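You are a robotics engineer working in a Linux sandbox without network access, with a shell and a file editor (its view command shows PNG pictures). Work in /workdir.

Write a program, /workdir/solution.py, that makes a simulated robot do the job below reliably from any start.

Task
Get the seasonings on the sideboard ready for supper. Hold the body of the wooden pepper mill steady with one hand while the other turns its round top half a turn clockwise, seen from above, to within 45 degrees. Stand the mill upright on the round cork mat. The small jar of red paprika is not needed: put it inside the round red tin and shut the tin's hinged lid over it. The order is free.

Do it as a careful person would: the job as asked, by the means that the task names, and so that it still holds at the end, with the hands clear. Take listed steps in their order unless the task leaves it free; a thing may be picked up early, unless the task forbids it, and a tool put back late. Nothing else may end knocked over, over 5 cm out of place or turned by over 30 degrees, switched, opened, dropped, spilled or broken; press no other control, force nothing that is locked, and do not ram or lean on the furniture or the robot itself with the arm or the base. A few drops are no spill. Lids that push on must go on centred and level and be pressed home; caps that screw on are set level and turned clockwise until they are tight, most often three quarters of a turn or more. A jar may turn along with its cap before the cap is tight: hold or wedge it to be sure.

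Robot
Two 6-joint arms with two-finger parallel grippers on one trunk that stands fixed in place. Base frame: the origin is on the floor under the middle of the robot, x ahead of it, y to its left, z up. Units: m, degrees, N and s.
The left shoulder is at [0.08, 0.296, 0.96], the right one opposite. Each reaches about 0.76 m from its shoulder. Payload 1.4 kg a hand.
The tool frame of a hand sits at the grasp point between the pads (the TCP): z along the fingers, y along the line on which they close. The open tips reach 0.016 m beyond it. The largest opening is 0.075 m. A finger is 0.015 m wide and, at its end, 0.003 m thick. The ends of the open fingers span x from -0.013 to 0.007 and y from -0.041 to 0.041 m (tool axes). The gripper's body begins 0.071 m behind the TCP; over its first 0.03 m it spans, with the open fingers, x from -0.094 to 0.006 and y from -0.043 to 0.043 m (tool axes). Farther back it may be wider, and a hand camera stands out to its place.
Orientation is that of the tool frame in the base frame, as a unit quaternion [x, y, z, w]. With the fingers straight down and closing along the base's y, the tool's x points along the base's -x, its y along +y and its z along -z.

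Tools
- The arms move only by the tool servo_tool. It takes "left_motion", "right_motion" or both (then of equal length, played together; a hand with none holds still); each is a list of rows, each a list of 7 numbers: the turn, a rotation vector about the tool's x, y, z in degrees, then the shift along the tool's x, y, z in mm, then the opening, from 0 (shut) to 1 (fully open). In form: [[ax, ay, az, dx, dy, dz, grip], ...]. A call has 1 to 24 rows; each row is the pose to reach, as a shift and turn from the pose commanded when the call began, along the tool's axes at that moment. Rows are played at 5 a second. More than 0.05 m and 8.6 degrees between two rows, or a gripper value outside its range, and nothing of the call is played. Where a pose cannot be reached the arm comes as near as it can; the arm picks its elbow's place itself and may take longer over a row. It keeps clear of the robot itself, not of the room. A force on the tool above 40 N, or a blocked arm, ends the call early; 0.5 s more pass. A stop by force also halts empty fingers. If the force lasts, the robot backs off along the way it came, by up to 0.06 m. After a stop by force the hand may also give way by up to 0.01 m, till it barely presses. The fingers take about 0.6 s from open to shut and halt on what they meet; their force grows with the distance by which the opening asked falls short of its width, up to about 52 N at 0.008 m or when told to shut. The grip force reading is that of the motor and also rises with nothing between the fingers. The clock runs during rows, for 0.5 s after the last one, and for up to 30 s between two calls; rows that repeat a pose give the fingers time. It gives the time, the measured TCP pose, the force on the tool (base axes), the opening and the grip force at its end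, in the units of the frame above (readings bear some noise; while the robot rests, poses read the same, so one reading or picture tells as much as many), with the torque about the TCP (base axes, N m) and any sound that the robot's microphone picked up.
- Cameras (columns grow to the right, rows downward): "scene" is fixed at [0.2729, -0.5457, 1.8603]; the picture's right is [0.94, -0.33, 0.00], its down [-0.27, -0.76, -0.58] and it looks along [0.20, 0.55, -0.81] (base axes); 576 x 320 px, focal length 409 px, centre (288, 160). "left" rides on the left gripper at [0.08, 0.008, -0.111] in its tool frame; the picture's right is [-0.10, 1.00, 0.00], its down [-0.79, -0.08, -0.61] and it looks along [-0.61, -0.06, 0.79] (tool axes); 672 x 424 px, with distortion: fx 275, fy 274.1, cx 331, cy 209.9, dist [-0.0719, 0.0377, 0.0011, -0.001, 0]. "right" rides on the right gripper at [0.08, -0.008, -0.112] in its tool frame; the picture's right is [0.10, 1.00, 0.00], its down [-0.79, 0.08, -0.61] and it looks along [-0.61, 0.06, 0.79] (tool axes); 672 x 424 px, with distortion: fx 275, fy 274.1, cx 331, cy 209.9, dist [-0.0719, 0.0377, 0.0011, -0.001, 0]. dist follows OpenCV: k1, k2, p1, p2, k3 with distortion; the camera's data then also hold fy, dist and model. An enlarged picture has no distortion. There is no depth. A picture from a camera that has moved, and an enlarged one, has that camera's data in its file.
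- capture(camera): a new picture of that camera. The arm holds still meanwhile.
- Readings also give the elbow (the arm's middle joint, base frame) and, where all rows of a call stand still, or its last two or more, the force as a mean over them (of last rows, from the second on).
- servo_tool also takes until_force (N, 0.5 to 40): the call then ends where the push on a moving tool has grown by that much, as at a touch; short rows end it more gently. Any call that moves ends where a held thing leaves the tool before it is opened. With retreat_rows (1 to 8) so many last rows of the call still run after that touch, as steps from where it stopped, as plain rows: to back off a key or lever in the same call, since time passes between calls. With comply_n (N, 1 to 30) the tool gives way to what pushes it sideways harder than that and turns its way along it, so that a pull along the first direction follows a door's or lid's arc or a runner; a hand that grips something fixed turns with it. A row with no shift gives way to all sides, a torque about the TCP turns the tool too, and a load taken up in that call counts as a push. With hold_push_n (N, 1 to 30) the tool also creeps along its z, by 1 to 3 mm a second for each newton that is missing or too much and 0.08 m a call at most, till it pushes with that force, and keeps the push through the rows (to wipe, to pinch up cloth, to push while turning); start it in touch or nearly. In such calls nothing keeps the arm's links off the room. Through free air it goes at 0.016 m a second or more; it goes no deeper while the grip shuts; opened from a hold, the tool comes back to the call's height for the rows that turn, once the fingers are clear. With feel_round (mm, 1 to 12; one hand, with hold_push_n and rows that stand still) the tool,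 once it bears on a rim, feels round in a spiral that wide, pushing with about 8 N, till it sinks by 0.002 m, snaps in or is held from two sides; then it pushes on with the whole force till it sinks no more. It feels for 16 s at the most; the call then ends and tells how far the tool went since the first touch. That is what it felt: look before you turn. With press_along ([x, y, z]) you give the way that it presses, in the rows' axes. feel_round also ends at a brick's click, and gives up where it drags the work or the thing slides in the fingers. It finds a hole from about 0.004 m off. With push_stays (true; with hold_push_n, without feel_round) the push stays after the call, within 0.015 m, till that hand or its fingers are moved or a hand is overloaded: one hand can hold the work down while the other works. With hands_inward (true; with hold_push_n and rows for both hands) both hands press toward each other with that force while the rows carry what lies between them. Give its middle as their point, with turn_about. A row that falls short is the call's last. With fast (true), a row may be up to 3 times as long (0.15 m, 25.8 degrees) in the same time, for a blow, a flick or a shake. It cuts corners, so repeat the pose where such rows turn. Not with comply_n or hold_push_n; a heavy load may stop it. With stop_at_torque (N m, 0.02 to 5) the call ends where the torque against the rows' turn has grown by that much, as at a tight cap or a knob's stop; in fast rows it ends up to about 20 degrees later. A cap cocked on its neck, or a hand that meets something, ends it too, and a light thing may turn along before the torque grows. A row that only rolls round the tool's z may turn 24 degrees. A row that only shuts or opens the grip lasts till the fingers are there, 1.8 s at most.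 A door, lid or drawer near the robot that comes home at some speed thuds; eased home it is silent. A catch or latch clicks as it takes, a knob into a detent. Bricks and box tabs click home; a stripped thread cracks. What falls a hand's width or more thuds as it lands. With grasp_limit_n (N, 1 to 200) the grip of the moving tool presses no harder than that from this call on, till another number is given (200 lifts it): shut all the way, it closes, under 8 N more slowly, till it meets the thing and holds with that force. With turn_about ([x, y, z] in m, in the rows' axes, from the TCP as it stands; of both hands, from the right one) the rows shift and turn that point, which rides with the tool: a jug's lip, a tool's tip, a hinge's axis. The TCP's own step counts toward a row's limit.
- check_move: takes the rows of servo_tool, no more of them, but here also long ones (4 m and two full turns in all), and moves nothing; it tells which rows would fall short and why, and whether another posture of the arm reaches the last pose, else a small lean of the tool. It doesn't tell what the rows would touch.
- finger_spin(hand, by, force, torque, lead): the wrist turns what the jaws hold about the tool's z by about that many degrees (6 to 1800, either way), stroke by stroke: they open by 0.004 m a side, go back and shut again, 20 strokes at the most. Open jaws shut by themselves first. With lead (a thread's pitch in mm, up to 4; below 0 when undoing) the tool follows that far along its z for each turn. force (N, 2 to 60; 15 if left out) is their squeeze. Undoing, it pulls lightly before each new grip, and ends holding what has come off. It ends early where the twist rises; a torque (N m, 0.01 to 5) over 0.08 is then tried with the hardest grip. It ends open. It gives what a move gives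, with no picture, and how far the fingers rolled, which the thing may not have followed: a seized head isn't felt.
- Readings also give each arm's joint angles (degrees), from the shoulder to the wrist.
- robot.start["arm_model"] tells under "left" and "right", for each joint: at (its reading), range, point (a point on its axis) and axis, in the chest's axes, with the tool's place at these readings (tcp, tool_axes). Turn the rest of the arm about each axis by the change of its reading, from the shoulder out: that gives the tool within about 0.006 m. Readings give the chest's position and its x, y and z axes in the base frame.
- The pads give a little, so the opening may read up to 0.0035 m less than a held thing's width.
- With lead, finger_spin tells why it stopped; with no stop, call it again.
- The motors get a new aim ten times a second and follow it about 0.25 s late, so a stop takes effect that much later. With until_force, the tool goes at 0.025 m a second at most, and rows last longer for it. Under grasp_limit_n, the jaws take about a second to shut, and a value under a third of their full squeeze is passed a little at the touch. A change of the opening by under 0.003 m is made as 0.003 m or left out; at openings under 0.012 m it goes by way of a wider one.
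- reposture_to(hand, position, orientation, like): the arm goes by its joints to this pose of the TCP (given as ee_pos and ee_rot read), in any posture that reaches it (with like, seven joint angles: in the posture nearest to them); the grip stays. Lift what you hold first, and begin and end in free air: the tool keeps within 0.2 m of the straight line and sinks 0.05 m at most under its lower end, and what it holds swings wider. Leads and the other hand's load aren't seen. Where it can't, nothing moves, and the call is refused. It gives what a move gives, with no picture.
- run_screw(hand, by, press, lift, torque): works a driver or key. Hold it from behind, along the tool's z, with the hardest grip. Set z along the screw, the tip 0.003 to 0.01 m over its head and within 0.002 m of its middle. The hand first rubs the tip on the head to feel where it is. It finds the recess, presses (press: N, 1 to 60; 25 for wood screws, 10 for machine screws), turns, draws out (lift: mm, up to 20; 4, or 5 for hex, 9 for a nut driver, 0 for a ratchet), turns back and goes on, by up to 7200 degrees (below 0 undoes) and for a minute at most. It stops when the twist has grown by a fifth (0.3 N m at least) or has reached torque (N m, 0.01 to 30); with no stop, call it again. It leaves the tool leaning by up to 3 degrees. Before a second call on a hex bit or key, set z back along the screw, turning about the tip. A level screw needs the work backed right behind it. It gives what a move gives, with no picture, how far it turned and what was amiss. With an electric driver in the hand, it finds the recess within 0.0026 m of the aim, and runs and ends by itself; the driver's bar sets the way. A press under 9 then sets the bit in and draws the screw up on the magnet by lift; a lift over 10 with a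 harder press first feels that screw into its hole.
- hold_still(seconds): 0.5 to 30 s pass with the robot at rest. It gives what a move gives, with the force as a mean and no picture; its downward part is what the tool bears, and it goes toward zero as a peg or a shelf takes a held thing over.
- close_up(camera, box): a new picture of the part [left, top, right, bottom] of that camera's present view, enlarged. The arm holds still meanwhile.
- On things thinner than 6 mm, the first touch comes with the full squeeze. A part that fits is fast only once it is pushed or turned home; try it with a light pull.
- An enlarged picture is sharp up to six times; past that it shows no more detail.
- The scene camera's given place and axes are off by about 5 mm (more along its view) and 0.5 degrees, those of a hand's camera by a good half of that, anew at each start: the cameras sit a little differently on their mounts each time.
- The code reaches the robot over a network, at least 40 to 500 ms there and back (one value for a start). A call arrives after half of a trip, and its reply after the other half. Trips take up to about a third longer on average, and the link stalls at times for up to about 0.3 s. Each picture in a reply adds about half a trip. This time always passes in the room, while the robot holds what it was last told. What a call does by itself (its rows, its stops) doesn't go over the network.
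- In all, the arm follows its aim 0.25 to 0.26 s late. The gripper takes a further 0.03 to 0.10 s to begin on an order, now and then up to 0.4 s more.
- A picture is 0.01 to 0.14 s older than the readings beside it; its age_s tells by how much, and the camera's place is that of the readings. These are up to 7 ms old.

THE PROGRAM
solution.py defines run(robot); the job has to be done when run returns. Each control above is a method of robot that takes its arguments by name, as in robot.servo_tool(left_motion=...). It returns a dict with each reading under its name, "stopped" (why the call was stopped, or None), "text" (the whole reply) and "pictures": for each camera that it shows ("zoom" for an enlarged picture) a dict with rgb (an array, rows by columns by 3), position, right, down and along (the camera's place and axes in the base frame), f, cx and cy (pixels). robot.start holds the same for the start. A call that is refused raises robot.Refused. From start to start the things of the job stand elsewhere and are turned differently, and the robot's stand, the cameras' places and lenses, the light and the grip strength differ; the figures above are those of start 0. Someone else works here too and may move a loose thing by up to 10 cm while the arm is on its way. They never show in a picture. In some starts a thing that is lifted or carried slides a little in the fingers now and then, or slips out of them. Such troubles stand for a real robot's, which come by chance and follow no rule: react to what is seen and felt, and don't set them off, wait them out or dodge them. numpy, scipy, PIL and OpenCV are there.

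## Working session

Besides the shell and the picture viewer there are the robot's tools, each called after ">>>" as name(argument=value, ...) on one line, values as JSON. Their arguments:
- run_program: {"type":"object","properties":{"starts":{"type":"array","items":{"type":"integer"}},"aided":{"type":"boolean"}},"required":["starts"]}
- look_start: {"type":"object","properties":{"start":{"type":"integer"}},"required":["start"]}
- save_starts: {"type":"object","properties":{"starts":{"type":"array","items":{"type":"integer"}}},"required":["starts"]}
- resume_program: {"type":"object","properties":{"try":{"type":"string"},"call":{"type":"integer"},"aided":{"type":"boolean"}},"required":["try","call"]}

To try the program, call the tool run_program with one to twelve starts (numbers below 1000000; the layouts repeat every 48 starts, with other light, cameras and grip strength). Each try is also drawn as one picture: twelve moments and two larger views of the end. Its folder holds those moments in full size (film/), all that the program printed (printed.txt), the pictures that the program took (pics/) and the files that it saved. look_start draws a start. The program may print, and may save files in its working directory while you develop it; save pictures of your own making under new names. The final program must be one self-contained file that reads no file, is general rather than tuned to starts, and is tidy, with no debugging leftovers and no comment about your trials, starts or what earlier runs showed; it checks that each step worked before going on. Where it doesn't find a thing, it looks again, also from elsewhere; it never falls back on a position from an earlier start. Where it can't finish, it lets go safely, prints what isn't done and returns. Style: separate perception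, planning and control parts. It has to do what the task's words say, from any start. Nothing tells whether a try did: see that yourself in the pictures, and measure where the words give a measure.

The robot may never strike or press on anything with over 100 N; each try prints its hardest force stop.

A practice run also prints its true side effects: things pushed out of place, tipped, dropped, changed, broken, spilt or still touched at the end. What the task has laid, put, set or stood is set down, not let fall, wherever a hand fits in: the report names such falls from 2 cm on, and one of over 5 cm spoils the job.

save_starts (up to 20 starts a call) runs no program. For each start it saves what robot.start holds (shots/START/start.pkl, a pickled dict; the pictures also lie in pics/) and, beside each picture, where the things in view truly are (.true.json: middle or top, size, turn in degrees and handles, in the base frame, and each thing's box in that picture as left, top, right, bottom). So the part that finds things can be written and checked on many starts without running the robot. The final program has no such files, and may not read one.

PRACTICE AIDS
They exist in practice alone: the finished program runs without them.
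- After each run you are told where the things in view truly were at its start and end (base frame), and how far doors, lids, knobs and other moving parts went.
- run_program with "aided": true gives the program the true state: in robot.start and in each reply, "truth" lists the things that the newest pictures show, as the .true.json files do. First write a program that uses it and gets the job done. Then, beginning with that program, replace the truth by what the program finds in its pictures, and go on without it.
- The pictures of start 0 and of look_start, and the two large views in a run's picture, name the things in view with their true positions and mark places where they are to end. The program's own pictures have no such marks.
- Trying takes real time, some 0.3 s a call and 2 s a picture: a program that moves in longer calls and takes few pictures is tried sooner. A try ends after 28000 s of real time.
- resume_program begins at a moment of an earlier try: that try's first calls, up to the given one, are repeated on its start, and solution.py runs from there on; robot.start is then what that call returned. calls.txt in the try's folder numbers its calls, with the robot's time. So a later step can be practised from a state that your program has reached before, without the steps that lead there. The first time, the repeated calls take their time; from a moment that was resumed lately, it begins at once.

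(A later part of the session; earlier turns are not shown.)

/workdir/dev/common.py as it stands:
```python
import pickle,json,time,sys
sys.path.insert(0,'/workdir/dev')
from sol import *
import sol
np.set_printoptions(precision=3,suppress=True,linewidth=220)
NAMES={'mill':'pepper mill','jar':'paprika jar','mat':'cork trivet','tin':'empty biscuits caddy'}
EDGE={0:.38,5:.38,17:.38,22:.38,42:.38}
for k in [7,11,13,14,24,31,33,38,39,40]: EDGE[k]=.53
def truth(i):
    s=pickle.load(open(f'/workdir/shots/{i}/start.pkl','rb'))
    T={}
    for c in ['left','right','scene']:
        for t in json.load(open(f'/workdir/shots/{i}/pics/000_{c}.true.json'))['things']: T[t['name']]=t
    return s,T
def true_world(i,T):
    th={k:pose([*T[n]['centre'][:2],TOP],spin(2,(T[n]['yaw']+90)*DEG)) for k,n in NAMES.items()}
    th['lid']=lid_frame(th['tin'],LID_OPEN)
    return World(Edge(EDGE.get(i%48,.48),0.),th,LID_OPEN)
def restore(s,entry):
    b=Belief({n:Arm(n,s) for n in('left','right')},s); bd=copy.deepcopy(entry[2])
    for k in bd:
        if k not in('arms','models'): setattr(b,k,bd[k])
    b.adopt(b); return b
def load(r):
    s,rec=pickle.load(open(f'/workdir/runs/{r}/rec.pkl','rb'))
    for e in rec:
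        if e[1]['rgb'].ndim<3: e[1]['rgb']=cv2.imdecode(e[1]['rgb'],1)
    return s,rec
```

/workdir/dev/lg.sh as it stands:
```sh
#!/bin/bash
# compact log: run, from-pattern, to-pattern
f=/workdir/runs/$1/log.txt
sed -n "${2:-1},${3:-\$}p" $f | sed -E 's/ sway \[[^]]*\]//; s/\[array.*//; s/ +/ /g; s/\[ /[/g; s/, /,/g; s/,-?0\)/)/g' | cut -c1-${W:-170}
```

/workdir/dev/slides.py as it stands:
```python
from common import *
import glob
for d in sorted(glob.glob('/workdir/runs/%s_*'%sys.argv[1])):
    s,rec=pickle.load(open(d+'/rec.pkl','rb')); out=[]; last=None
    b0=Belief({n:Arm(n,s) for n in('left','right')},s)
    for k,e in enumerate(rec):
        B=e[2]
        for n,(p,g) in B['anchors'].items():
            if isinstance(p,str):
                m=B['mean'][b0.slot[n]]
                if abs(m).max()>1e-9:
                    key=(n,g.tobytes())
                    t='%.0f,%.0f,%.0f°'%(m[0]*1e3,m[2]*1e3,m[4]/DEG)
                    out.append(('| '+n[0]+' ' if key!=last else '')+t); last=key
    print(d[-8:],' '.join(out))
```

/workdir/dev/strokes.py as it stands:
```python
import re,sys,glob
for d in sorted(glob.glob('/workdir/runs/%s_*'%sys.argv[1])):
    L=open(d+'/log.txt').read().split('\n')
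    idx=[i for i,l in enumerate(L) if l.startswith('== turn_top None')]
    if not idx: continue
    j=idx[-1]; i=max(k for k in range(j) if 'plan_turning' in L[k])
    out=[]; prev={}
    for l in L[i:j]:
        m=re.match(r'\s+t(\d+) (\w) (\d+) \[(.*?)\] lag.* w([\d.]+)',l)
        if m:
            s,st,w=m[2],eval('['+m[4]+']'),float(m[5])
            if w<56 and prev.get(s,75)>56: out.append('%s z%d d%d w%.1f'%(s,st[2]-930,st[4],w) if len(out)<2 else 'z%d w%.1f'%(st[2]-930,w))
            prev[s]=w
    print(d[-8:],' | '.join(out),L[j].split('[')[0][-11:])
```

```bash
cd /workdir; dev/lg.sh 021_start209 '/== turn_top None/' | cut -c1-175; dev/lg.sh 021_start193 '/== turn_top None/' | cut -c1-175 | sed -n '10,30p'; python dev/strokes.py 021
```

```text
== turn_top None turned 176 
 see 28 left ['mill'] tin(502,-251) mat*(491,381) mill*(471,98) lid*1 | chi2 mill 0.88/0.9 lid 0.59/1.0 tin 0.71/0.2 mat 1.00/0.8
 plan_carry left margin 20.0 1.9s {'pick': [471,98,972,-26,30,0],'put': [491,381,986,-26,30,0]}
 plan_path right margin 6.2 0.0s {}
 t287 r 32 [279,-329,1078,33,40,0] lag [0.1 1. 2. ] [0.2 0.1 0.1] w75.1 F [-0.9 2.4 -3.2] 
 t288 l 2 [274,335,1081,-32,40,1] lag [-0.8 -3.1 -0.8] [-0.5 0.1 -0.3] w74.9 F [1. -0.2 1.4] 
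 plan_path left margin 38.7 0.0s {}
 t292 l 17 [406,129,988,-27,30,0] lag [2.8 -0.3 -0.6] [-0. -0.1 0.3] w74.9 F [2.5 0.4 2.2] 
 see 29 left ['mill'] tin*(502,-251) mat(491,382) mill*(472,98) lid*1 | chi2 mill 0.96/1.0 tin 0.71/1.0 lid 0.97/0.5
 t295 l 3 [429,118,977,-26,31,0] lag [5.7 -2. 3.7] [-0.5 -0.4 -0.1] w74.9 F [-5.2 2. -2.1] 
 see 30 left ['mill'] tin*(502,-251) mat(491,382) mill*(472,98) lid*1 | chi5 mill 0.96/1.0 tin 0.73/1.0 lid 0.96/0.5
 t297 l 4 [468,101,970,-26,30,0] lag [4.2 -2.3 1.6] [-0.3 -0.4 -0.2] w74.9 F [-3.8 1.9 -0.1] 
 t298 l 1 [472,98,972,-27,30,0] lag [3.7 -2. 1.7] [-0.1 -0.4 -0.1] w74.9 F [-5.3 2.1 -0.5] 
 t300 l 2 [472,98,972,-26,30,0] lag [3.7 -2.1 1.5] [-0.2 -0.4 -0.1] w50.9 F [-3.3 1.4 -0.5] 
 t301 l 2 [461,104,974,-26,33,0] lag [5.9 -3.3 18.2] [-1.2 -2.3 0. ] w50.9 F [-0.5 0.1 -3.9] 
 t302 l 1 [466,102,980,-26,31,0] lag [9.3 -5.1 18.3] [-1.5 -2.9 -0. ] w50.9 F [-0.6 0.7 -1.8] 
 see 31 left tin*(502,-251) mat(491,382) mill*(466,101,7) lid*1 | chi1 mill 0.68/0.7 tin 0.70/0.9 lid 0.99/0.5 tilt 1
 see 32 right ['mat'] tin*(502,-250) mat*(491,382) mill*(465,102,8) lid*1 | chi3 lid 0.51/0.9 tin 1.00/0.6 mill 0.78/0.4 mat 1.00/0.3 tilt 2
 plan_put left margin 20.0 0.6s {'put': [490,382,985,-26,29,0]}
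 plan_path left margin 19.0 2.9s {}
 t310 l 15 [492,375,1006,-27,27,-1] lag [3.6 5.5 -0.8] [0.8 -0.6 0.3] w49.1 F [-6.4 -5.4 -2.1] 
 see 33 left tin*(502,-250) mat(491,382) mill*(495,370) lid1 | chi2 mill 0.14/0.6 tin 0.62/0.5 lid 0.02/0.3 mat 0.06/0.6 tilt 7
 see 34 right ['mat'] tin(502,-249) mat*(508,482) mill*(496,370,2) lid1 | chi1 lid 0.47/0.9 tin 0.99/0.6 mill 0.72/0.6 mat 0.02/0.9 tilt 7
 plan_put left margin 20.0 0.6s {'put': [510,481,1018,-27,34,2]}
 plan_path left margin 10.7 1.5s {}
 t323 l 15 [509,477,1032,-27,34,1] lag [5.6 1.1 4.5] [0. -1.8 -0.8] w49.0 F [2.6 2.6 1.9] 
 see 35 left tin(502,-249) mat*(506,486) mill*(505,478,26) lid1 | chi6 mill 0.75/0.7 lid 0.28/0.3 tin 0.76/0.2 mat 1.00/0.3 tilt 1
 plan_put left margin 20.0 0.5s {'put': [510,484,1020,-27,34,1]}
 t328 l 2 [506,483,1020,-27,35,0] lag [4.2 1. 0.3] [0.3 -0.9 -0.1] w49.0 F [2.8 1.6 2.3] 
 t329 l 1 [507,483,1019,-27,34,1] lag [2.9 0.9 -2.1] [0.1 -0.5 -0.2] w49.0 F [1. 1.4 3.4] 
 t331 l 2 [507,482,1019,-27,34,1] lag [3. 1.5 -2.3] [0.2 -0.4 -0.1] w74.9 F [-0.4 -0.4 0.5] 
 t333 l 7 [448,516,1029,-27,34,0] lag [0.2 -0.2 6. ] [0.4 -0.7 -0.1] w74.9 F [-2.6 -4.5 -4.1] 
 see 36 left ['mill'] tin(502,-249) mat*(508,483) mill*(502,485,14) lid1 | chi6 mill 0.74/1.0 lid 0.46/0.6 tin 0.83/0.4 mat 1.00/0.6
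== stand_mill None turned 176 
 plan_path left margin 30.9 2.0s {}
 t342 l 11 [276,334,1081,-33,40,0] lag [-3.3 -1.5 -1.8] [0.3 0.5 -0.2] w74.9 F [0.6 1.2 3. ] 
== clear_hands None turned 176 
 see 37 left tin*(503,-249) mat*(508,483) mill*(502,484,14) lid*1 | chi3 mill 0.70/0.9 lid 0.58/1.0 tin 0.88/0.7 mat 1.00/0.4
 see 38 right tin*(503,-249) mat*(508,483) mill*(502,484,14) lid*1 | chi1 lid 0.50/0.9 tin 0.99/0.6 mill 0.55/1.0 mat 1.00/0.9
 t279 l 3 [496,212,979,-12,30,0] lag [3.7 -0.5 1.9] [0.2 -0.5 0.2] w74.9 F [-4.7 1.5 -0.4] 
 see 31 left ['mill'] tin*(575,-266) mat(588,513) mill*(541,202) lid0 | chi2 mill 0.96/1.0 tin 0.64/0.4 lid 0.96/0.2
 t281 l 4 [536,204,971,-12,30,0] lag [4.5 -0.7 1.7] [0.1 -0.5 0.2] w74.9 F [-7.6 1.7 -1.7] 
 t282 l 1 [541,203,972,-12,30,0] lag [3.5 -1.2 1.4] [0.2 -0.3 -0. ] w74.9 F [-2.5 0.2 0.5] 
 t284 l 2 [542,203,973,-12,30,0] lag [3.1 -0.9 0.9] [0. -0.4 0. ] w51.1 F [-3.1 0.1 -0.2] 
 t284 l 2 [531,205,974,-12,32,0] lag [4.8 -0.6 18.2] [-0.4 -2.3 0.1] w51.1 F [-1.2 0.3 -4.1] 
 t285 l 1 [535,204,980,-12,31,0] lag [7.9 -1. 18.8] [-0.7 -3.2 0.2] w51.1 F [2.8 0.3 -2.1] 
 see 32 left tin*(575,-266) mat(588,512) mill*(534,205,7) lid0 | chi1 mill 0.72/0.6 tin 0.77/0.3 lid 0.90/0.2 tilt 2
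 see 33 right ['mat'] tin(575,-267) mat*(588,513) mill*(535,205,8) lid0 | chi0 lid 0.46/0.9 tin 0.86/0.6 mill 0.80/0.4 mat 1.00/0.4 tilt 1
 plan_put left margin 20.0 0.6s {'put': [588,512,986,-12,30,0]}
 plan_path left margin 19.2 2.9s {}
 t297 l 16 [591,506,1014,-13,28,0] lag [0.1 6.6 -7.9] [0.2 0.5 0.7] w50.7 F [-8.2 -7.6 -0.7] 
 see 34 left tin(575,-267) mat*(588,539) mill(594,506,42) lid0 | chi1 mill 0.14/0.7 mat 0.14/0.5 tilt 2
 plan_put left margin 20.0 0.6s {'put': [588,538,986,-12,30,0]}
 plan_path left margin 22.0 1.2s {}
 t303 l 2 [594,532,1014,-12,28,0] lag [-2.6 5.9 -8.1] [0.3 0.8 0.5] w50.7 F [-9. -9. -2.4] 
 see 35 left tin(575,-267) mat*(588,538) mill(596,531,42) lid0 | chi12 mill 0.27/0.8 mat 0.94/0.4 tilt 2
 plan_put left margin 20.0 0.6s {'put': [587,538,986,-12,30,0]}
 plan_path left margin 22.0 1.3s {}
 t307 l 2 [595,532,1014,-13,28,0] lag [-3.4 4.7 -8.1] [-0.2 1. 0.9] w50.7 F [-5.7 -5.2 -1.7] 
 see 36 left tin(575,-267) mat*(588,538) mill(597,533,42) lid0 | chi8 mill 0.30/0.8 mat 0.96/0.4 tilt 3
start193 r z18 d0 w51.1 | l z89 d57 w48.8 | z90 w48.8 | z90 w48.8 | z91 w48.8 | z91 w49.1 | z90 w48.8 turned 174 
start204 r z19 d0 w51.1 | l z88 d57 w48.9 | z91 w48.7 | z89 w48.9 | z90 w49.1 | z91 w48.9 | z93 w49.1 turned 174 
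start209 r z18 d1 w51.5 | l z88 d65 w48.8 | z90 w49.0 | z92 w48.6 | z91 w49.0 | z88 w49.0 | z89 w49.0 turned 176 
start214 r z18 d2 w51.2 | l z89 d50 w48.8 | z89 w48.5 | z91 w48.7 | z89 w48.7 | z88 w48.4 | z89 w48.8 turned 177 
start216 r z17 d0 w51.3 | l z88 d47 w48.8 | z87 w48.8 | z90 w48.8 | z92 w48.6 | z90 w48.8 | z90 w48.8 turned 174 
start218 r z18 d0 w50.8 | l z89 d47 w48.6 | z88 w48.9 | z87 w48.6 | z87 w48.9 | z87 w48.9 | z87 w48.6 turned 176 
start220 l z19 d0 w51.2 | r z86 d57 w48.7 | z89 w48.8 | z89 w48.8 | z91 w48.6 | z91 w48.8 | z90 w48.7 turned 176 
start227 r z20 d0 w51.2 | l z83 d48 w48.8 | z91 w48.5 | z90 w48.6 | z90 w48.7 | z90 w48.3 | z91 w48.7 turned 177 
start229 r z17 d1 w51.0 | l z86 d55 w48.9 | z87 w48.8 | z88 w48.6 | z90 w48.8 | z91 w48.6 | z88 w48.6 turned 175 
start230 r z19 d0 w50.8 | l z90 d47 w48.8 | z88 w48.8 | z86 w48.8 | z87 w48.8 | z86 w48.8 | z87 w48.8 turned 174 
start232 r z20 d0 w51.2 | l z89 d47 w48.8 | z89 w48.7 | z90 w49.0 | z88 w48.7 | z90 w48.8 | z88 w49.0 turned 174 
start235 r z20 d0 w51.2 | l z91 d56 w48.9 | z87 w48.8 | z87 w48.9 | z87 w49.0 | z86 w48.8 | z87 w49.0 turned 175 
```

View /workdir/runs/021_start209/film.png

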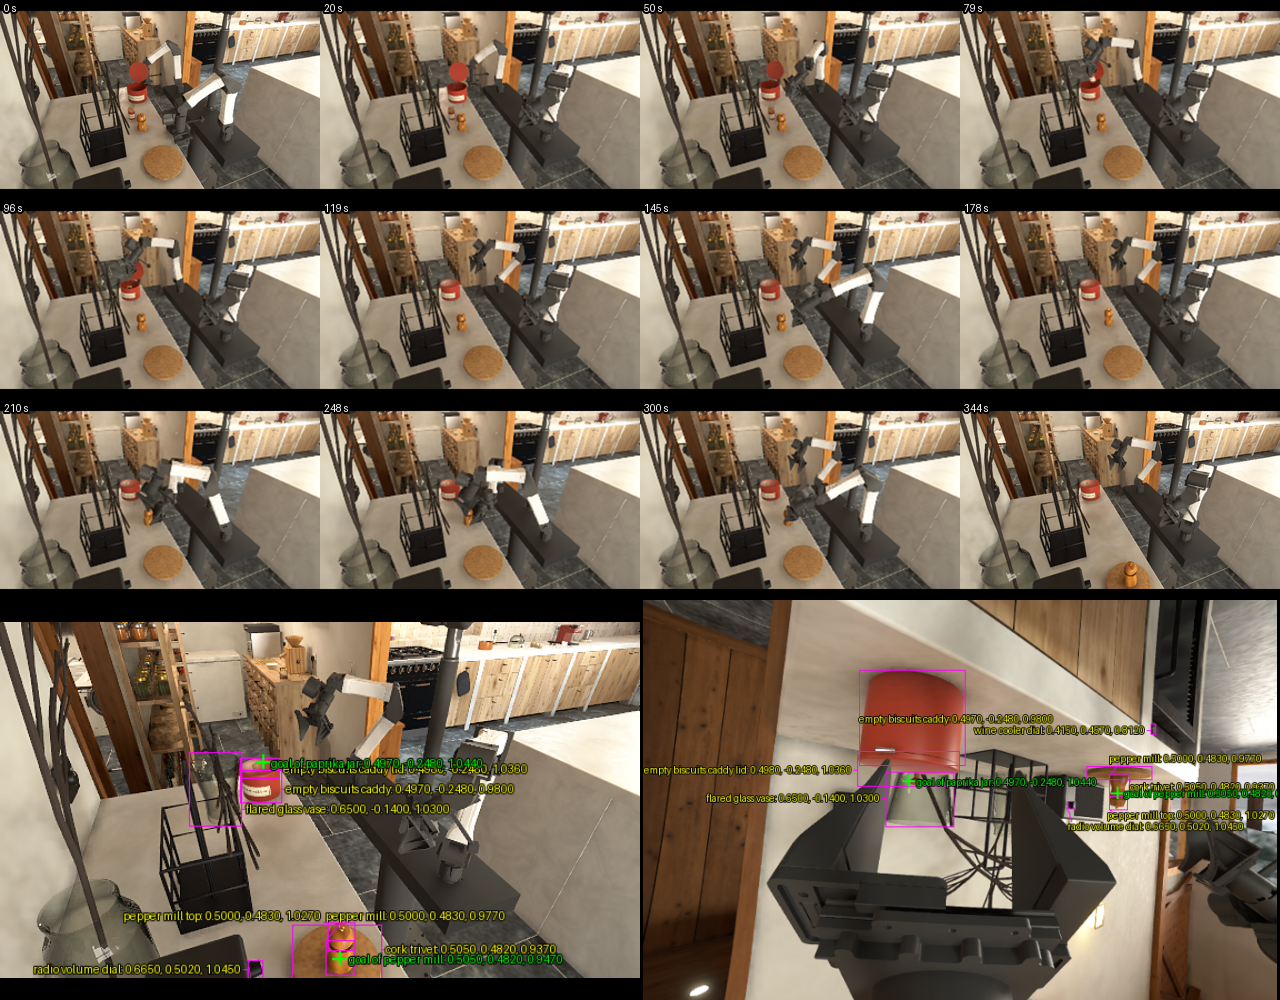

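```bash
cd /workdir; export OMP_NUM_THREADS=1 OPENBLAS_NUM_THREADS=1; (cd dev; python slides.py 021); dev/lg.sh 021_start193 '/== turn_top None/' | cut -c1-175 | sed -n '31,52p'; echo; dev/lg.sh 021_start209 '/== shut_lid/' | cut -c1-175 | sed -n '17,30p';  echo; dev/lg.sh 021_start193 '/== shut_lid/' | cut -c1-175 | sed -n '16,30p'; python - <<'E'
import cv2,numpy as np
f=lambda r,k: cv2.resize(cv2.imread('/workdir/runs/%s/see%03d.jpg'%(r,k)),(504,318))
cv2.imwrite('/tmp/m.jpg',np.vstack([np.hstack([f('021_start209',k) for k in (31,33,35)]),np.hstack([f('021_start193',k) for k in (32,34,36)])]))
E
```

```text
start193 | j -1,0,1° -1,-0,-0° -1,-0,1° 0,-0,-0° 0,-0,-0° | m 1,-1,1° | m -0,0,1° -1,0,-0° -1,0,-0° -1,0,-0° -1,0,-0°
start204 | j -0,0,1° | j -0,-1,-1° -1,-1,-1° | m 1,0,1° | m 1,1,2°
start209 | j 1,-1,0° 1,-2,-0° | m 1,1,2° | m -0,1,0° -1,1,1° 30,16,-4° 28,16,-4°
start214 | j -0,-0,1° -0,-0,1° | m 0,0,1° -0,-1,1°
start216 | j -0,-1,1° -1,-0,0° | m -1,0,1° | m -0,0,1°
start218 | m -0,1,1° -0,1,1° | j -1,0,1° -1,-0,-0° -1,0,1° -1,0,1° -1,0,1°
start220 | j -0,-1,1° -0,-1,0° -0,-1,1° | m -0,0,1° | m -1,4,4° -0,1,-0°
start227 | j 4,4,-1° | m -0,-0,1°
start229 | j -1,-0,0° -0,-0,0° | m -0,3,4°
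start230 | j -2,-0,0° -2,-1,0° | m -0,-0,1°
start232 | j -1,-1,-1° | m -1,0,0° | m 0,0,1° 0,1,1°
start235 | j -1,1,0° -0,1,1° | m -1,-0,1° | m -0,0,0°
 plan_put left margin 20.0 0.6s {'put': [588,537,986,-12,30,0]}
 plan_path left margin 22.0 1.3s {}
 t312 l 2 [595,533,1014,-12,28,0] lag [-3.2 3.7 -8.5] [-0. 1.1 0.7] w50.7 F [4. 1. 3.4] 
 see 37 left tin(575,-267) mat*(588,538) mill*(590,531,15) lid0 | chi7 mill 0.30/0.8 mat 0.96/0.4 tilt 4
 plan_put left margin 20.0 0.6s {'put': [594,536,1013,-12,29,4]}
 t315 l 3 [591,534,1013,-13,30,3] lag [2.6 2.1 -0.4] [0.8 -0.9 0.1] w50.7 F [0.9 1.3 1.2] 
 t316 l 1 [593,535,1013,-12,29,4] lag [0.2 0.6 -3. ] [0.2 -0.1 0.1] w50.7 F [3.8 3. 2.5] 
 t317 l 2 [593,536,1013,-12,29,4] lag [0.8 -0. -3.1] [0.3 -0.1 -0. ] w74.9 F [1.5 1.2 1.9] 
 t319 l 7 [529,551,1024,-11,30,4] lag [-4. -1. 3.9] [-0.1 -0.3 -0.5] w74.9 F [4.7 3.9 0.8] 
 see 38 left ['mill'] tin(575,-267) mat*(589,537) mill*(587,538,14) lid0 | chi1 mill 0.75/1.0 mat 0.96/0.6
== stand_mill None turned 174 
 plan_path left margin 29.5 1.9s {}
 t327 l 12 [375,331,1078,-34,40,-1] lag [-2.9 -1.6 2. ] [0.5 -0.4 -0. ] w74.9 F [0.2 -0.4 -1.5] 
== clear_hands None turned 174 
 see 39 left tin*(575,-267) mat*(589,535) mill(587,537,14) lid*0 | chi4 lid 0.60/1.0 tin 0.88/0.7 mat 0.99/0.3
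 see 40 right tin(575,-267) mat*(589,535) mill*(587,537,14) lid0 | chi0 lid 0.45/0.9 tin 0.83/0.6 mill 0.55/1.0 mat 0.98/0.9

 t153 l 2 [522,127,972,-21,37,0] lag [1.6 -0.8 -1.5] [-0.1 0.4 0.1] w50.6 F [-4. 1.6 0.7] 
 t154 l 2 [514,130,974,-21,40,0] lag [2.4 -1.5 18.1] [-0.8 -2.2 -0.1] w50.6 F [-0.2 -0.4 -3.6] 
 t155 l 1 [516,129,979,-21,39,0] lag [5.8 -2.2 19.4] [-1. -3.1 0. ] w50.6 F [-0.6 1.7 -2.8] 
 see 19 left tin*(503,-251) mat(492,381) mill*(513,130,5) lid1 | chi0 mill 0.72/0.7 tin 0.69/0.5 lid 0.96/0.2 tilt 3
 plan_put left margin 20.0 0.6s {'put': [474,97,974,-21,36,0]}
 plan_path left margin 15.8 1.3s {}
 t161 l 5 [472,100,979,-20,37,1] lag [4.7 -3.7 14.2] [-1.4 -2.6 -0.4] w50.6 F [2.6 -2.6 -0.5] 
 see 20 left tin*(503,-251) mat(492,381) mill*(471,101,5) lid*1 | chi0 mill 0.72/0.6 tin 0.66/0.6 lid 0.95/0.3 tilt 1
 plan_put left margin 20.0 0.6s {'put': [473,97,974,-21,36,0]}
 t163 l 2 [470,99,972,-21,37,0] lag [2.9 -1.2 1.4] [-0.5 -0.9 0.1] w50.6 F [-2.4 1.7 0.8] 
 t164 l 1 [471,98,972,-21,36,0] lag [2.5 -1.1 -1.8] [-0.3 -0.7 0.1] w50.6 F [0.5 0.3 1.7] 
 t165 l 2 [473,98,973,-21,36,0] lag [0.8 -0.7 -2.8] [0. 0. 0.] w74.5 F [0.2 0.2 0.6] 
 t167 l 7 [411,120,991,-21,35,0] lag [-2.7 2.1 -1.9] [0.2 0.4 0.3] w74.5 F [3.4 -1.3 0.7] 
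 see 21 left ['mill'] tin*(502,-251) mat(492,381) mill*(470,98) lid*1 | chi0 mill 0.96/1.0 tin 0.72/1.0 lid 0.97/0.5 mat 0.89/0.1

 t151 l 2 [678,246,972,-5,38,0] lag [0.4 -1.2 -5.2] [0.1 0.5 0.2] w50.7 F [-3. 0.6 0.1] 
 t152 l 3 [671,246,974,-5,40,0] lag [0.6 0.3 17.9] [-0.1 -1.9 0.2] w50.7 F [-1.2 0.3 -3.7] 
 t153 l 1 [671,247,974,-5,40,0] lag [4.5 -0.1 24.2] [-0.3 -3.4 0.3] w50.7 F [-7.5 0. -5.3] 
 t154 l 1 [673,248,978,-5,39,0] lag [5.9 -1.7 27.1] [-0.2 -4. 0.1] w50.7 F [12.4 -1.1 0.2] 
 see 22 left tin(576,-268) mat(589,513) mill*(670,250,5) lid0 | chi4 mill 0.80/0.6 tilt 2
 plan_put left margin 20.0 0.6s {'put': [547,199,973,-5,38,-1]}
 plan_path left margin 16.1 1.8s {}
 t160 l 11 [545,200,979,-4,39,0] lag [5.7 -2.4 17.3] [-0.5 -3.3 -0.6] w50.7 F [7.1 -0.8 -0.5] 
 see 23 left tin(576,-268) mat(589,513) mill*(543,202,6) lid0 | chi0 mill 0.75/0.5 tilt 1
 plan_put left margin 20.0 0.6s {'put': [547,199,973,-5,38,-1]}
 t164 l 2 [544,199,973,-5,39,-1] lag [2.7 0.3 0.1] [-0.1 -0.5 0.1] w50.7 F [-2.1 0.5 0.7] 
 t165 l 1 [545,199,973,-5,39,-1] lag [2.4 0.2 -3. ] [-0.2 -0.4 0. ] w50.7 F [-0.5 0. 2.6] 
 t166 l 2 [547,199,974,-5,38,-1] lag [0.2 0.2 -4.5] [0. 0.1 -0. ] w74.9 F [-0.3 -0.3 2.1] 
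 t168 l 7 [481,206,987,-5,38,-1] lag [-3.2 -0. 0.8] [-0. 0.2 0.3] w74.9 F [4.8 -1.2 1.6] 
 see 24 left ['mill'] tin*(576,-267) mat*(588,513) mill*(543,199) lid0 | chi0 mill 0.97/1.0 tin 0.77/0.3 lid 0.98/0.1 mat 0.97/0.3
```

View /tmp/m.jpg

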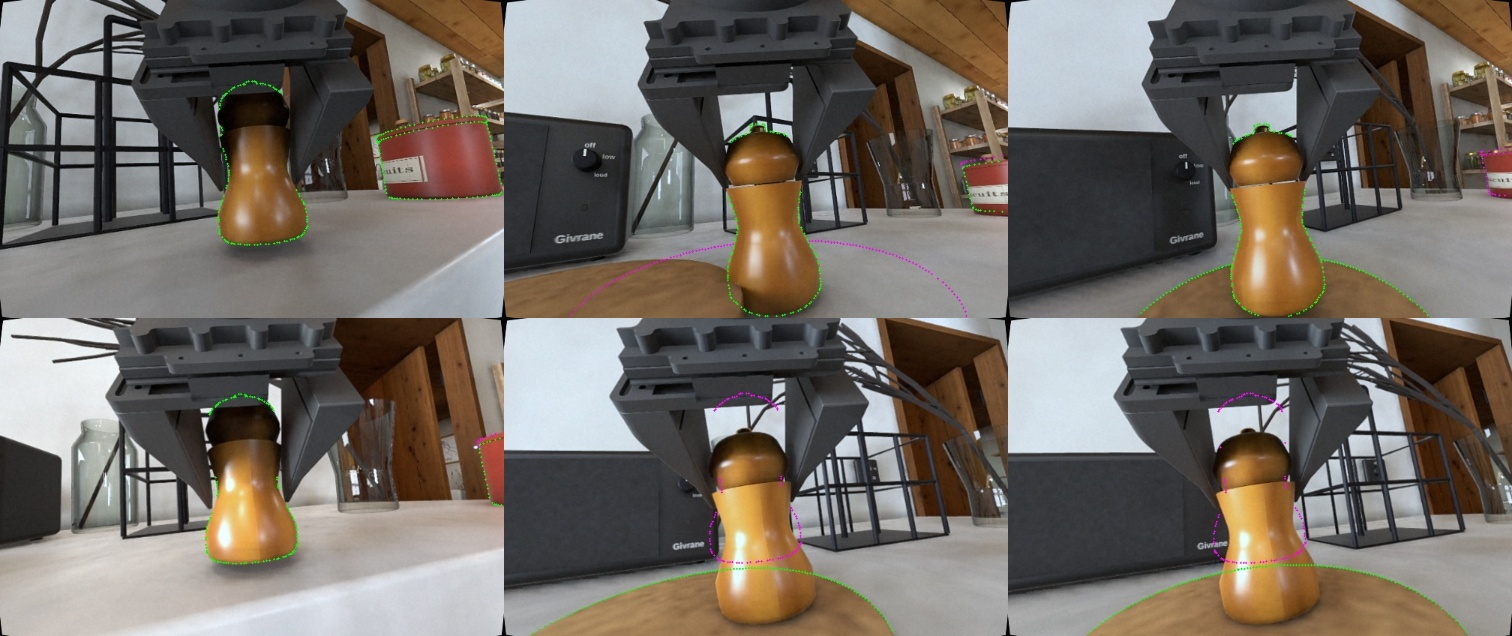

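```bash
cd /workdir; dev/lg.sh 021_start235 '/== survey/' '/== stow_jar/' | cut -c1-165 | tail -14;  dev/lg.sh 021_start218 '/== stand_mill/' '/== shut_lid/' | cut -c1-165 | sed -n '1,75p' | grep -v plan_path; grep -h wood runs/02[01]*/log.txt | tr -d '\n'
```

```text
 plan_path right margin 10.5 2.7s {}
 t71 r 34 [618,-331,1109,-22,33,0] lag [2.4 -0.8 4.1] [0.1 -0.8 -0.3] w40.9 F [-13.3 -1. -8.3] 
 see 9 right mat(579,349) mill(651,124) jar*(606,-325,121) tin(596,-306) lid*105 | chi1 lid 0.94/0.4 jar 0.51/0.7 tin 0.99/0.2 tilt 13
 see 10 left ['tin'] mat*(579,349) mill*(651,124) jar(606,-325,121) tin*(596,-306) lid*105 | chi0 mill 0.93/1.0 lid 0.69/0.5 tin 0.95/0.8 mat 0.93/0.9 tilt 13
 plan_put right margin 10.4 1.4s {'put': [626,-318,1001,-22,30,0]}
 t78 r 11 [627,-320,999,-21,30,0] lag [-1.4 1.9 2.8] [-0.3 -0.3 -0.1] w40.9 F [8.4 2.2 1.7] 
 t78 r 1 [628,-320,998,-21,30,0] lag [-2.6 1.9 0.3] [-0.4 0.2 -0. ] w40.9 F [9.7 -0.7 3.3] 
 t80 r 2 [628,-319,998,-21,30,0] lag [-2.3 1.7 0.6] [-0.3 0.1 0.1] w57.9 F [3.7 -1. 0.1] 
 t82 r 10 [619,-328,1114,-22,30,0] lag [1.2 -0.9 -3.6] [-0.1 0.5 -0.1] w57.9 F [-7.4 -0.4 -5.5] 
 see 11 right mat(579,349) mill(651,124) tin*(596,-306) lid*105 | chi1 lid 0.90/0.4 tin 1.00/0.3
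 wood 3
 see 12 scene mat(577,348) mill(650,124) tin*(596,-306) lid*105 | chi2 lid 0.61/1.0 tin 0.98/0.7 sway 
 wood 148
== stow_jar Trouble('the jar does not show in the tin') turned 0 
== stand_mill None turned 176 
 see 20 left ['jar'] tin*(648,-307) mat*(552,329) mill*(548,328,14) jar*(514,31) lid105 | chi0 mill 0.77/1.0 jar 0.68/0.6 tin 0.87/0.5 mat 0.99/0.8
 plan_carry right margin -1.7 11.4s {'pick': [514,30,992,45,28,0],'put': [657,-296,1002,51,27,0]}
 plan_carry right margin -0.5 11.0s {'pick': [542,-1,995,38,26,0],'put': [657,-296,1004,50,27,0]}
 plan_carry right margin 0.6 11.5s {'pick': [544,-50,997,26,29,0],'put': [658,-298,1006,47,29,0]}
 plan_carry right margin -3.6 11.8s {'pick': [543,-101,992,40,32,0],'put': [648,-308,1001,45,33,0]}
 plan_carry right margin -0.2 11.6s {'pick': [541,48,996,33,32,0],'put': [660,-302,1005,43,31,0]}
== stow_jar Trouble('there is too little room to carry the jar') turned 176 
 t249 l 12 [375,330,1075,-33,41,0] lag [-1.2 0.6 5.1] [-0.1 -0.5 -0.3] w74.8 F [1.2 -0.9 -2.3] 
== clear_hands None turned 176 
 see 21 left ['jar'] tin*(648,-307) mat*(552,329) mill*(547,328,14) jar*(514,31) lid*105 | chi0 mill 0.67/0.9 jar 0.89/1.0 lid 0.87/1.0 tin 0.95/0.7 mat 1.00/0.8
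 plan_carry right margin 4.1 11.5s {'pick': [512,29,997,40,23,0],'put': [655,-304,1019,48,26,0]}
 plan_carry right margin 0.7 11.4s {'pick': [544,0,990,34,33,0],'put': [651,-312,1012,43,32,0]}
 plan_carry right margin 2.4 11.6s {'pick': [544,-50,993,11,29,0],'put': [653,-309,1014,45,30,0]}
 plan_carry right margin 3.7 11.7s {'pick': [543,-101,994,22,27,0],'put': [655,-303,1015,48,27,0]}
 plan_carry right margin 0.4 11.2s {'pick': [544,50,990,34,32,0],'put': [653,-313,1011,42,32,0]}
 t284 r 14 [455,-20,1010,40,24,0] lag [3.4 3.7 1.9] [0.5 -0.5 0.1] w74.8 F [-5.7 -5.4 -1.5] 
 see 22 right ['jar'] tin(648,-307) mat*(552,329) mill*(547,328,14) jar*(514,31) lid105 | chi3 jar 0.79/1.0 mill 0.58/1.0 mat 0.95/0.9
 t287 r 3 [478,-1,1004,40,24,0] lag [2.4 3.2 1.7] [0.5 -0.7 -0.4] w74.8 F [-2.3 -2.3 -0.3] 
 see 23 right ['jar'] tin(648,-307) mat*(552,329) mill(547,328,14) jar*(514,31) lid105 | chi1 jar 0.77/1.0 mill 0.51/1.0 mat 0.95/0.9
 t291 r 4 [511,26,997,40,23,0] lag [1.8 3.6 -0.3] [0.2 -0.4 -0.1] w74.8 F [-5.1 -4.5 -1.4] 
 t292 r 1 [512,29,997,40,23,0] lag [2. 3.2 -0.3] [0.3 -0.5 -0.3] w74.8 F [-2.8 -2.5 0.3] 
 t293 r 2 [512,29,999,40,23,0] lag [1.1 2.8 -1.7] [-0.1 -0.2 0.1] w41.0 F [-3.2 -3.1 0.2] 
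 t294 r 2 [506,24,1000,40,25,0] lag [2.7 1.9 18. ] [1.4 -1.9 -0.1] w41.0 F [1.7 -0.1 -2.8] 
 t295 r 1 [509,25,1006,40,24,0] lag [3.2 4.1 18.8] [1.7 -2.4 0. ] w41.0 F [4.4 2.4 -0.7] 
 see 24 right tin(648,-308) mat*(553,329) mill*(547,328,14) jar*(510,27,7) lid105 | chi3 jar 0.82/0.7 mill 0.54/1.0 mat 0.94/0.9 tilt 2
 see 25 left ['tin'] tin(648,-308) mat*(552,329) mill*(547,328,14) jar*(510,27,7) lid105 | chi1 mill 0.69/0.9 jar 0.92/0.6 tin 0.98/0.2 mat 1.00/0.7 tilt 1
 see 26 right ['tin'] tin(648,-308) mat*(552,329) mill*(547,328,14) jar*(510,27,7) lid105 | chi0 jar 0.80/0.7 mill 0.55/1.0 mat 0.94/0.9 tilt 2
 see 27 scene ['tin'] tin*(648,-308) mat(552,329) mill(547,328,14) jar(509,27,7) lid*105 | chi1 lid 0.66/1.0 tin 0.91/0.8 jar 0.76/0.1 sway tilt 2
 plan_put right margin 4.2 1.2s {'put': [654,-307,1020,49,26,0]}
 t328 r 38 [646,-319,1123,48,11,1] lag [-0.4 0.6 4.9] [-0.4 -1.6 0.9] w41.0 F [-12.4 5.6 -6.6] 
 see 28 right tin(648,-308) mat(552,329) mill(547,328,14) jar*(656,-307,129) lid105 | chi3 lid 0.26/0.5 jar 0.76/0.7 mat 1.00/0.2 tilt 11
 see 29 left ['tin'] tin*(648,-308) mat*(552,329) mill*(547,328,14) jar*(657,-305,131) lid*105 | chi1 mill 0.70/0.9 lid 0.84/0.8 jar 0.95/0.5 tin 0.96/0.8 mat 0.99/0
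 plan_put right margin 4.3 1.2s {'put': [654,-303,1019,49,26,0]}
 t337 r 10 [651,-305,1008,50,27,3] lag [3.5 2.1 10.7] [-0.5 -2.6 0.5] w41.0 F [-5.5 0.9 -1.9] 
 t338 r 2 [660,-307,1023,48,25,-1] lag [-5.9 3.8 -4. ] [0.3 1.7 0.3] w57.8 F [5.1 -0.6 1.1] 
 t340 r 9 [645,-319,1119,48,12,-1] lag [-2. -1.3 -2.6] [0.6 1.2 -0.1] w58.1 F [2.6 0.2 0.5] 
 see 30 right tin(648,-308) mat(552,329) mill(547,328,14) lid105 | chi0 lid 0.03/0.7 tin 0.03/0.4 mat 0.10/0.3
 wood 0
 see 31 scene tin(648,-308) mat(552,329) mill(547,328,14) lid105 | chi0 lid -0.01/0.5 tin 0.50/0.1 sway 
 wood 0
== stow_jar Trouble('the jar does not show in the tin') turned 176 
 t352 r 26 [377,-333,1082,33,39,0] lag [-3.2 2.4 -2. ] [-0.2 0.7 0.2] w58.1 F [1.6 -1.8 3. ] 
== clear_hands None turned 176 
 see 32 right tin*(646,-306) mat*(552,329) mill(547,328,14) lid*105 | chi16 lid 0.67/0.8 tin 0.66/0.8 mill 0.50/1.0 mat 0.97/0.9
 wood 0
 see 33 scene tin*(636,-307) mat(552,329) mill(547,328,14) lid*105 | chi32 lid 0.32/1.0 tin 0.58/0.9 sway 
 wood 486
== stow_jar None turned 176 
 see 34 right ['lid'] tin*(637,-308) mat*(552,329) mill(546,328,14) lid*105 | chi15 lid 0.71/0.8 tin 1.00/0.8 mill 0.50/1.0 mat 0.95/0.9
 plan_lid right margin 18.2 4.4s {'swing': [640,-371,1073,40,-2,72]}
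 t364 r 2 [378,-334,1083,33,39,0] lag [-2.5 2. -1.4] [-0.3 0.5 0.2] w69.9 F [0.5 -2.1 0.8] 
 t373 r 30 [478,-404,1108,47,-5,-15] lag [-0.1 -1.4 0.2] [-0.2 -0.1 -0. ] w69.9 F [-3.5 5.9 -0.5] 
 see 35 right ['lid'] tin(638,-308) mat*(553,329) mill*(548,329,14) lid*105 | chi10 lid 0.58/0.8 mill 0.57/1.0 mat 0.90/0.4
 t378 r 6 [520,-364,1107,47,-5,-14] lag [1.3 1.1 7.1] [-0.6 -1.1 -0.1] w69.9 F [-0.6 -1. -2.7] 
 t379 r 1 [521,-363,1113,47,-5,-15] lag [0.5 1.7 7.8] [-0.5 -1.3 -0.1] w69.9 F [-1.2 -0.5 -1.8] 
 t384 r 20 [641,-374,1080,40,-2,71] lag [1.8 4.2 -0.5] [0.1 -0.1 0.4] w36.2 F [-6.1 1.3 -0.6] 
 t386 r 5 [608,-402,1072,40,-2,71] lag [-3.6 -0.2 6.2] [0. -0.6 0.2] w36.2 F [6.1 -1.1 0.6] {'heard': 'thud'}
 t393 r 27 [378,-331,1082,33,39,0] lag [-3.7 1. -2.3] [-0.5 0.6 0.4] w36.2 F [0.9 -1.6 2. ] 
 see 36 left ['lid'] tin*(638,-308) mat*(554,329) mill*(548,328,14) lid*-0 | chi1 mill 0.71/1.0 lid 0.63/0.9 tin 0.92/0.6 mat 1.00/0.7
== shut_lid None turned 176 
 wood 986 wood 887 wood 977 wood 780 wood 941 wood 1028 wood 34 wood 1287 wood 615 wood 1012 wood 443 wood 964 wood 962 wood 1605 wood 427 wood 1681 wood 426 wood 144 wood 1158 wood 0 wood 0 wood 0 wood 486 wood 859 wood 794 wood 1583 wood 309 wood 1204 wood 3 wood 148 wood 26 wood 184 wood 1 wood 159 wood 11 wood 161 wood 20 wood 157 wood 16 wood 157
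```

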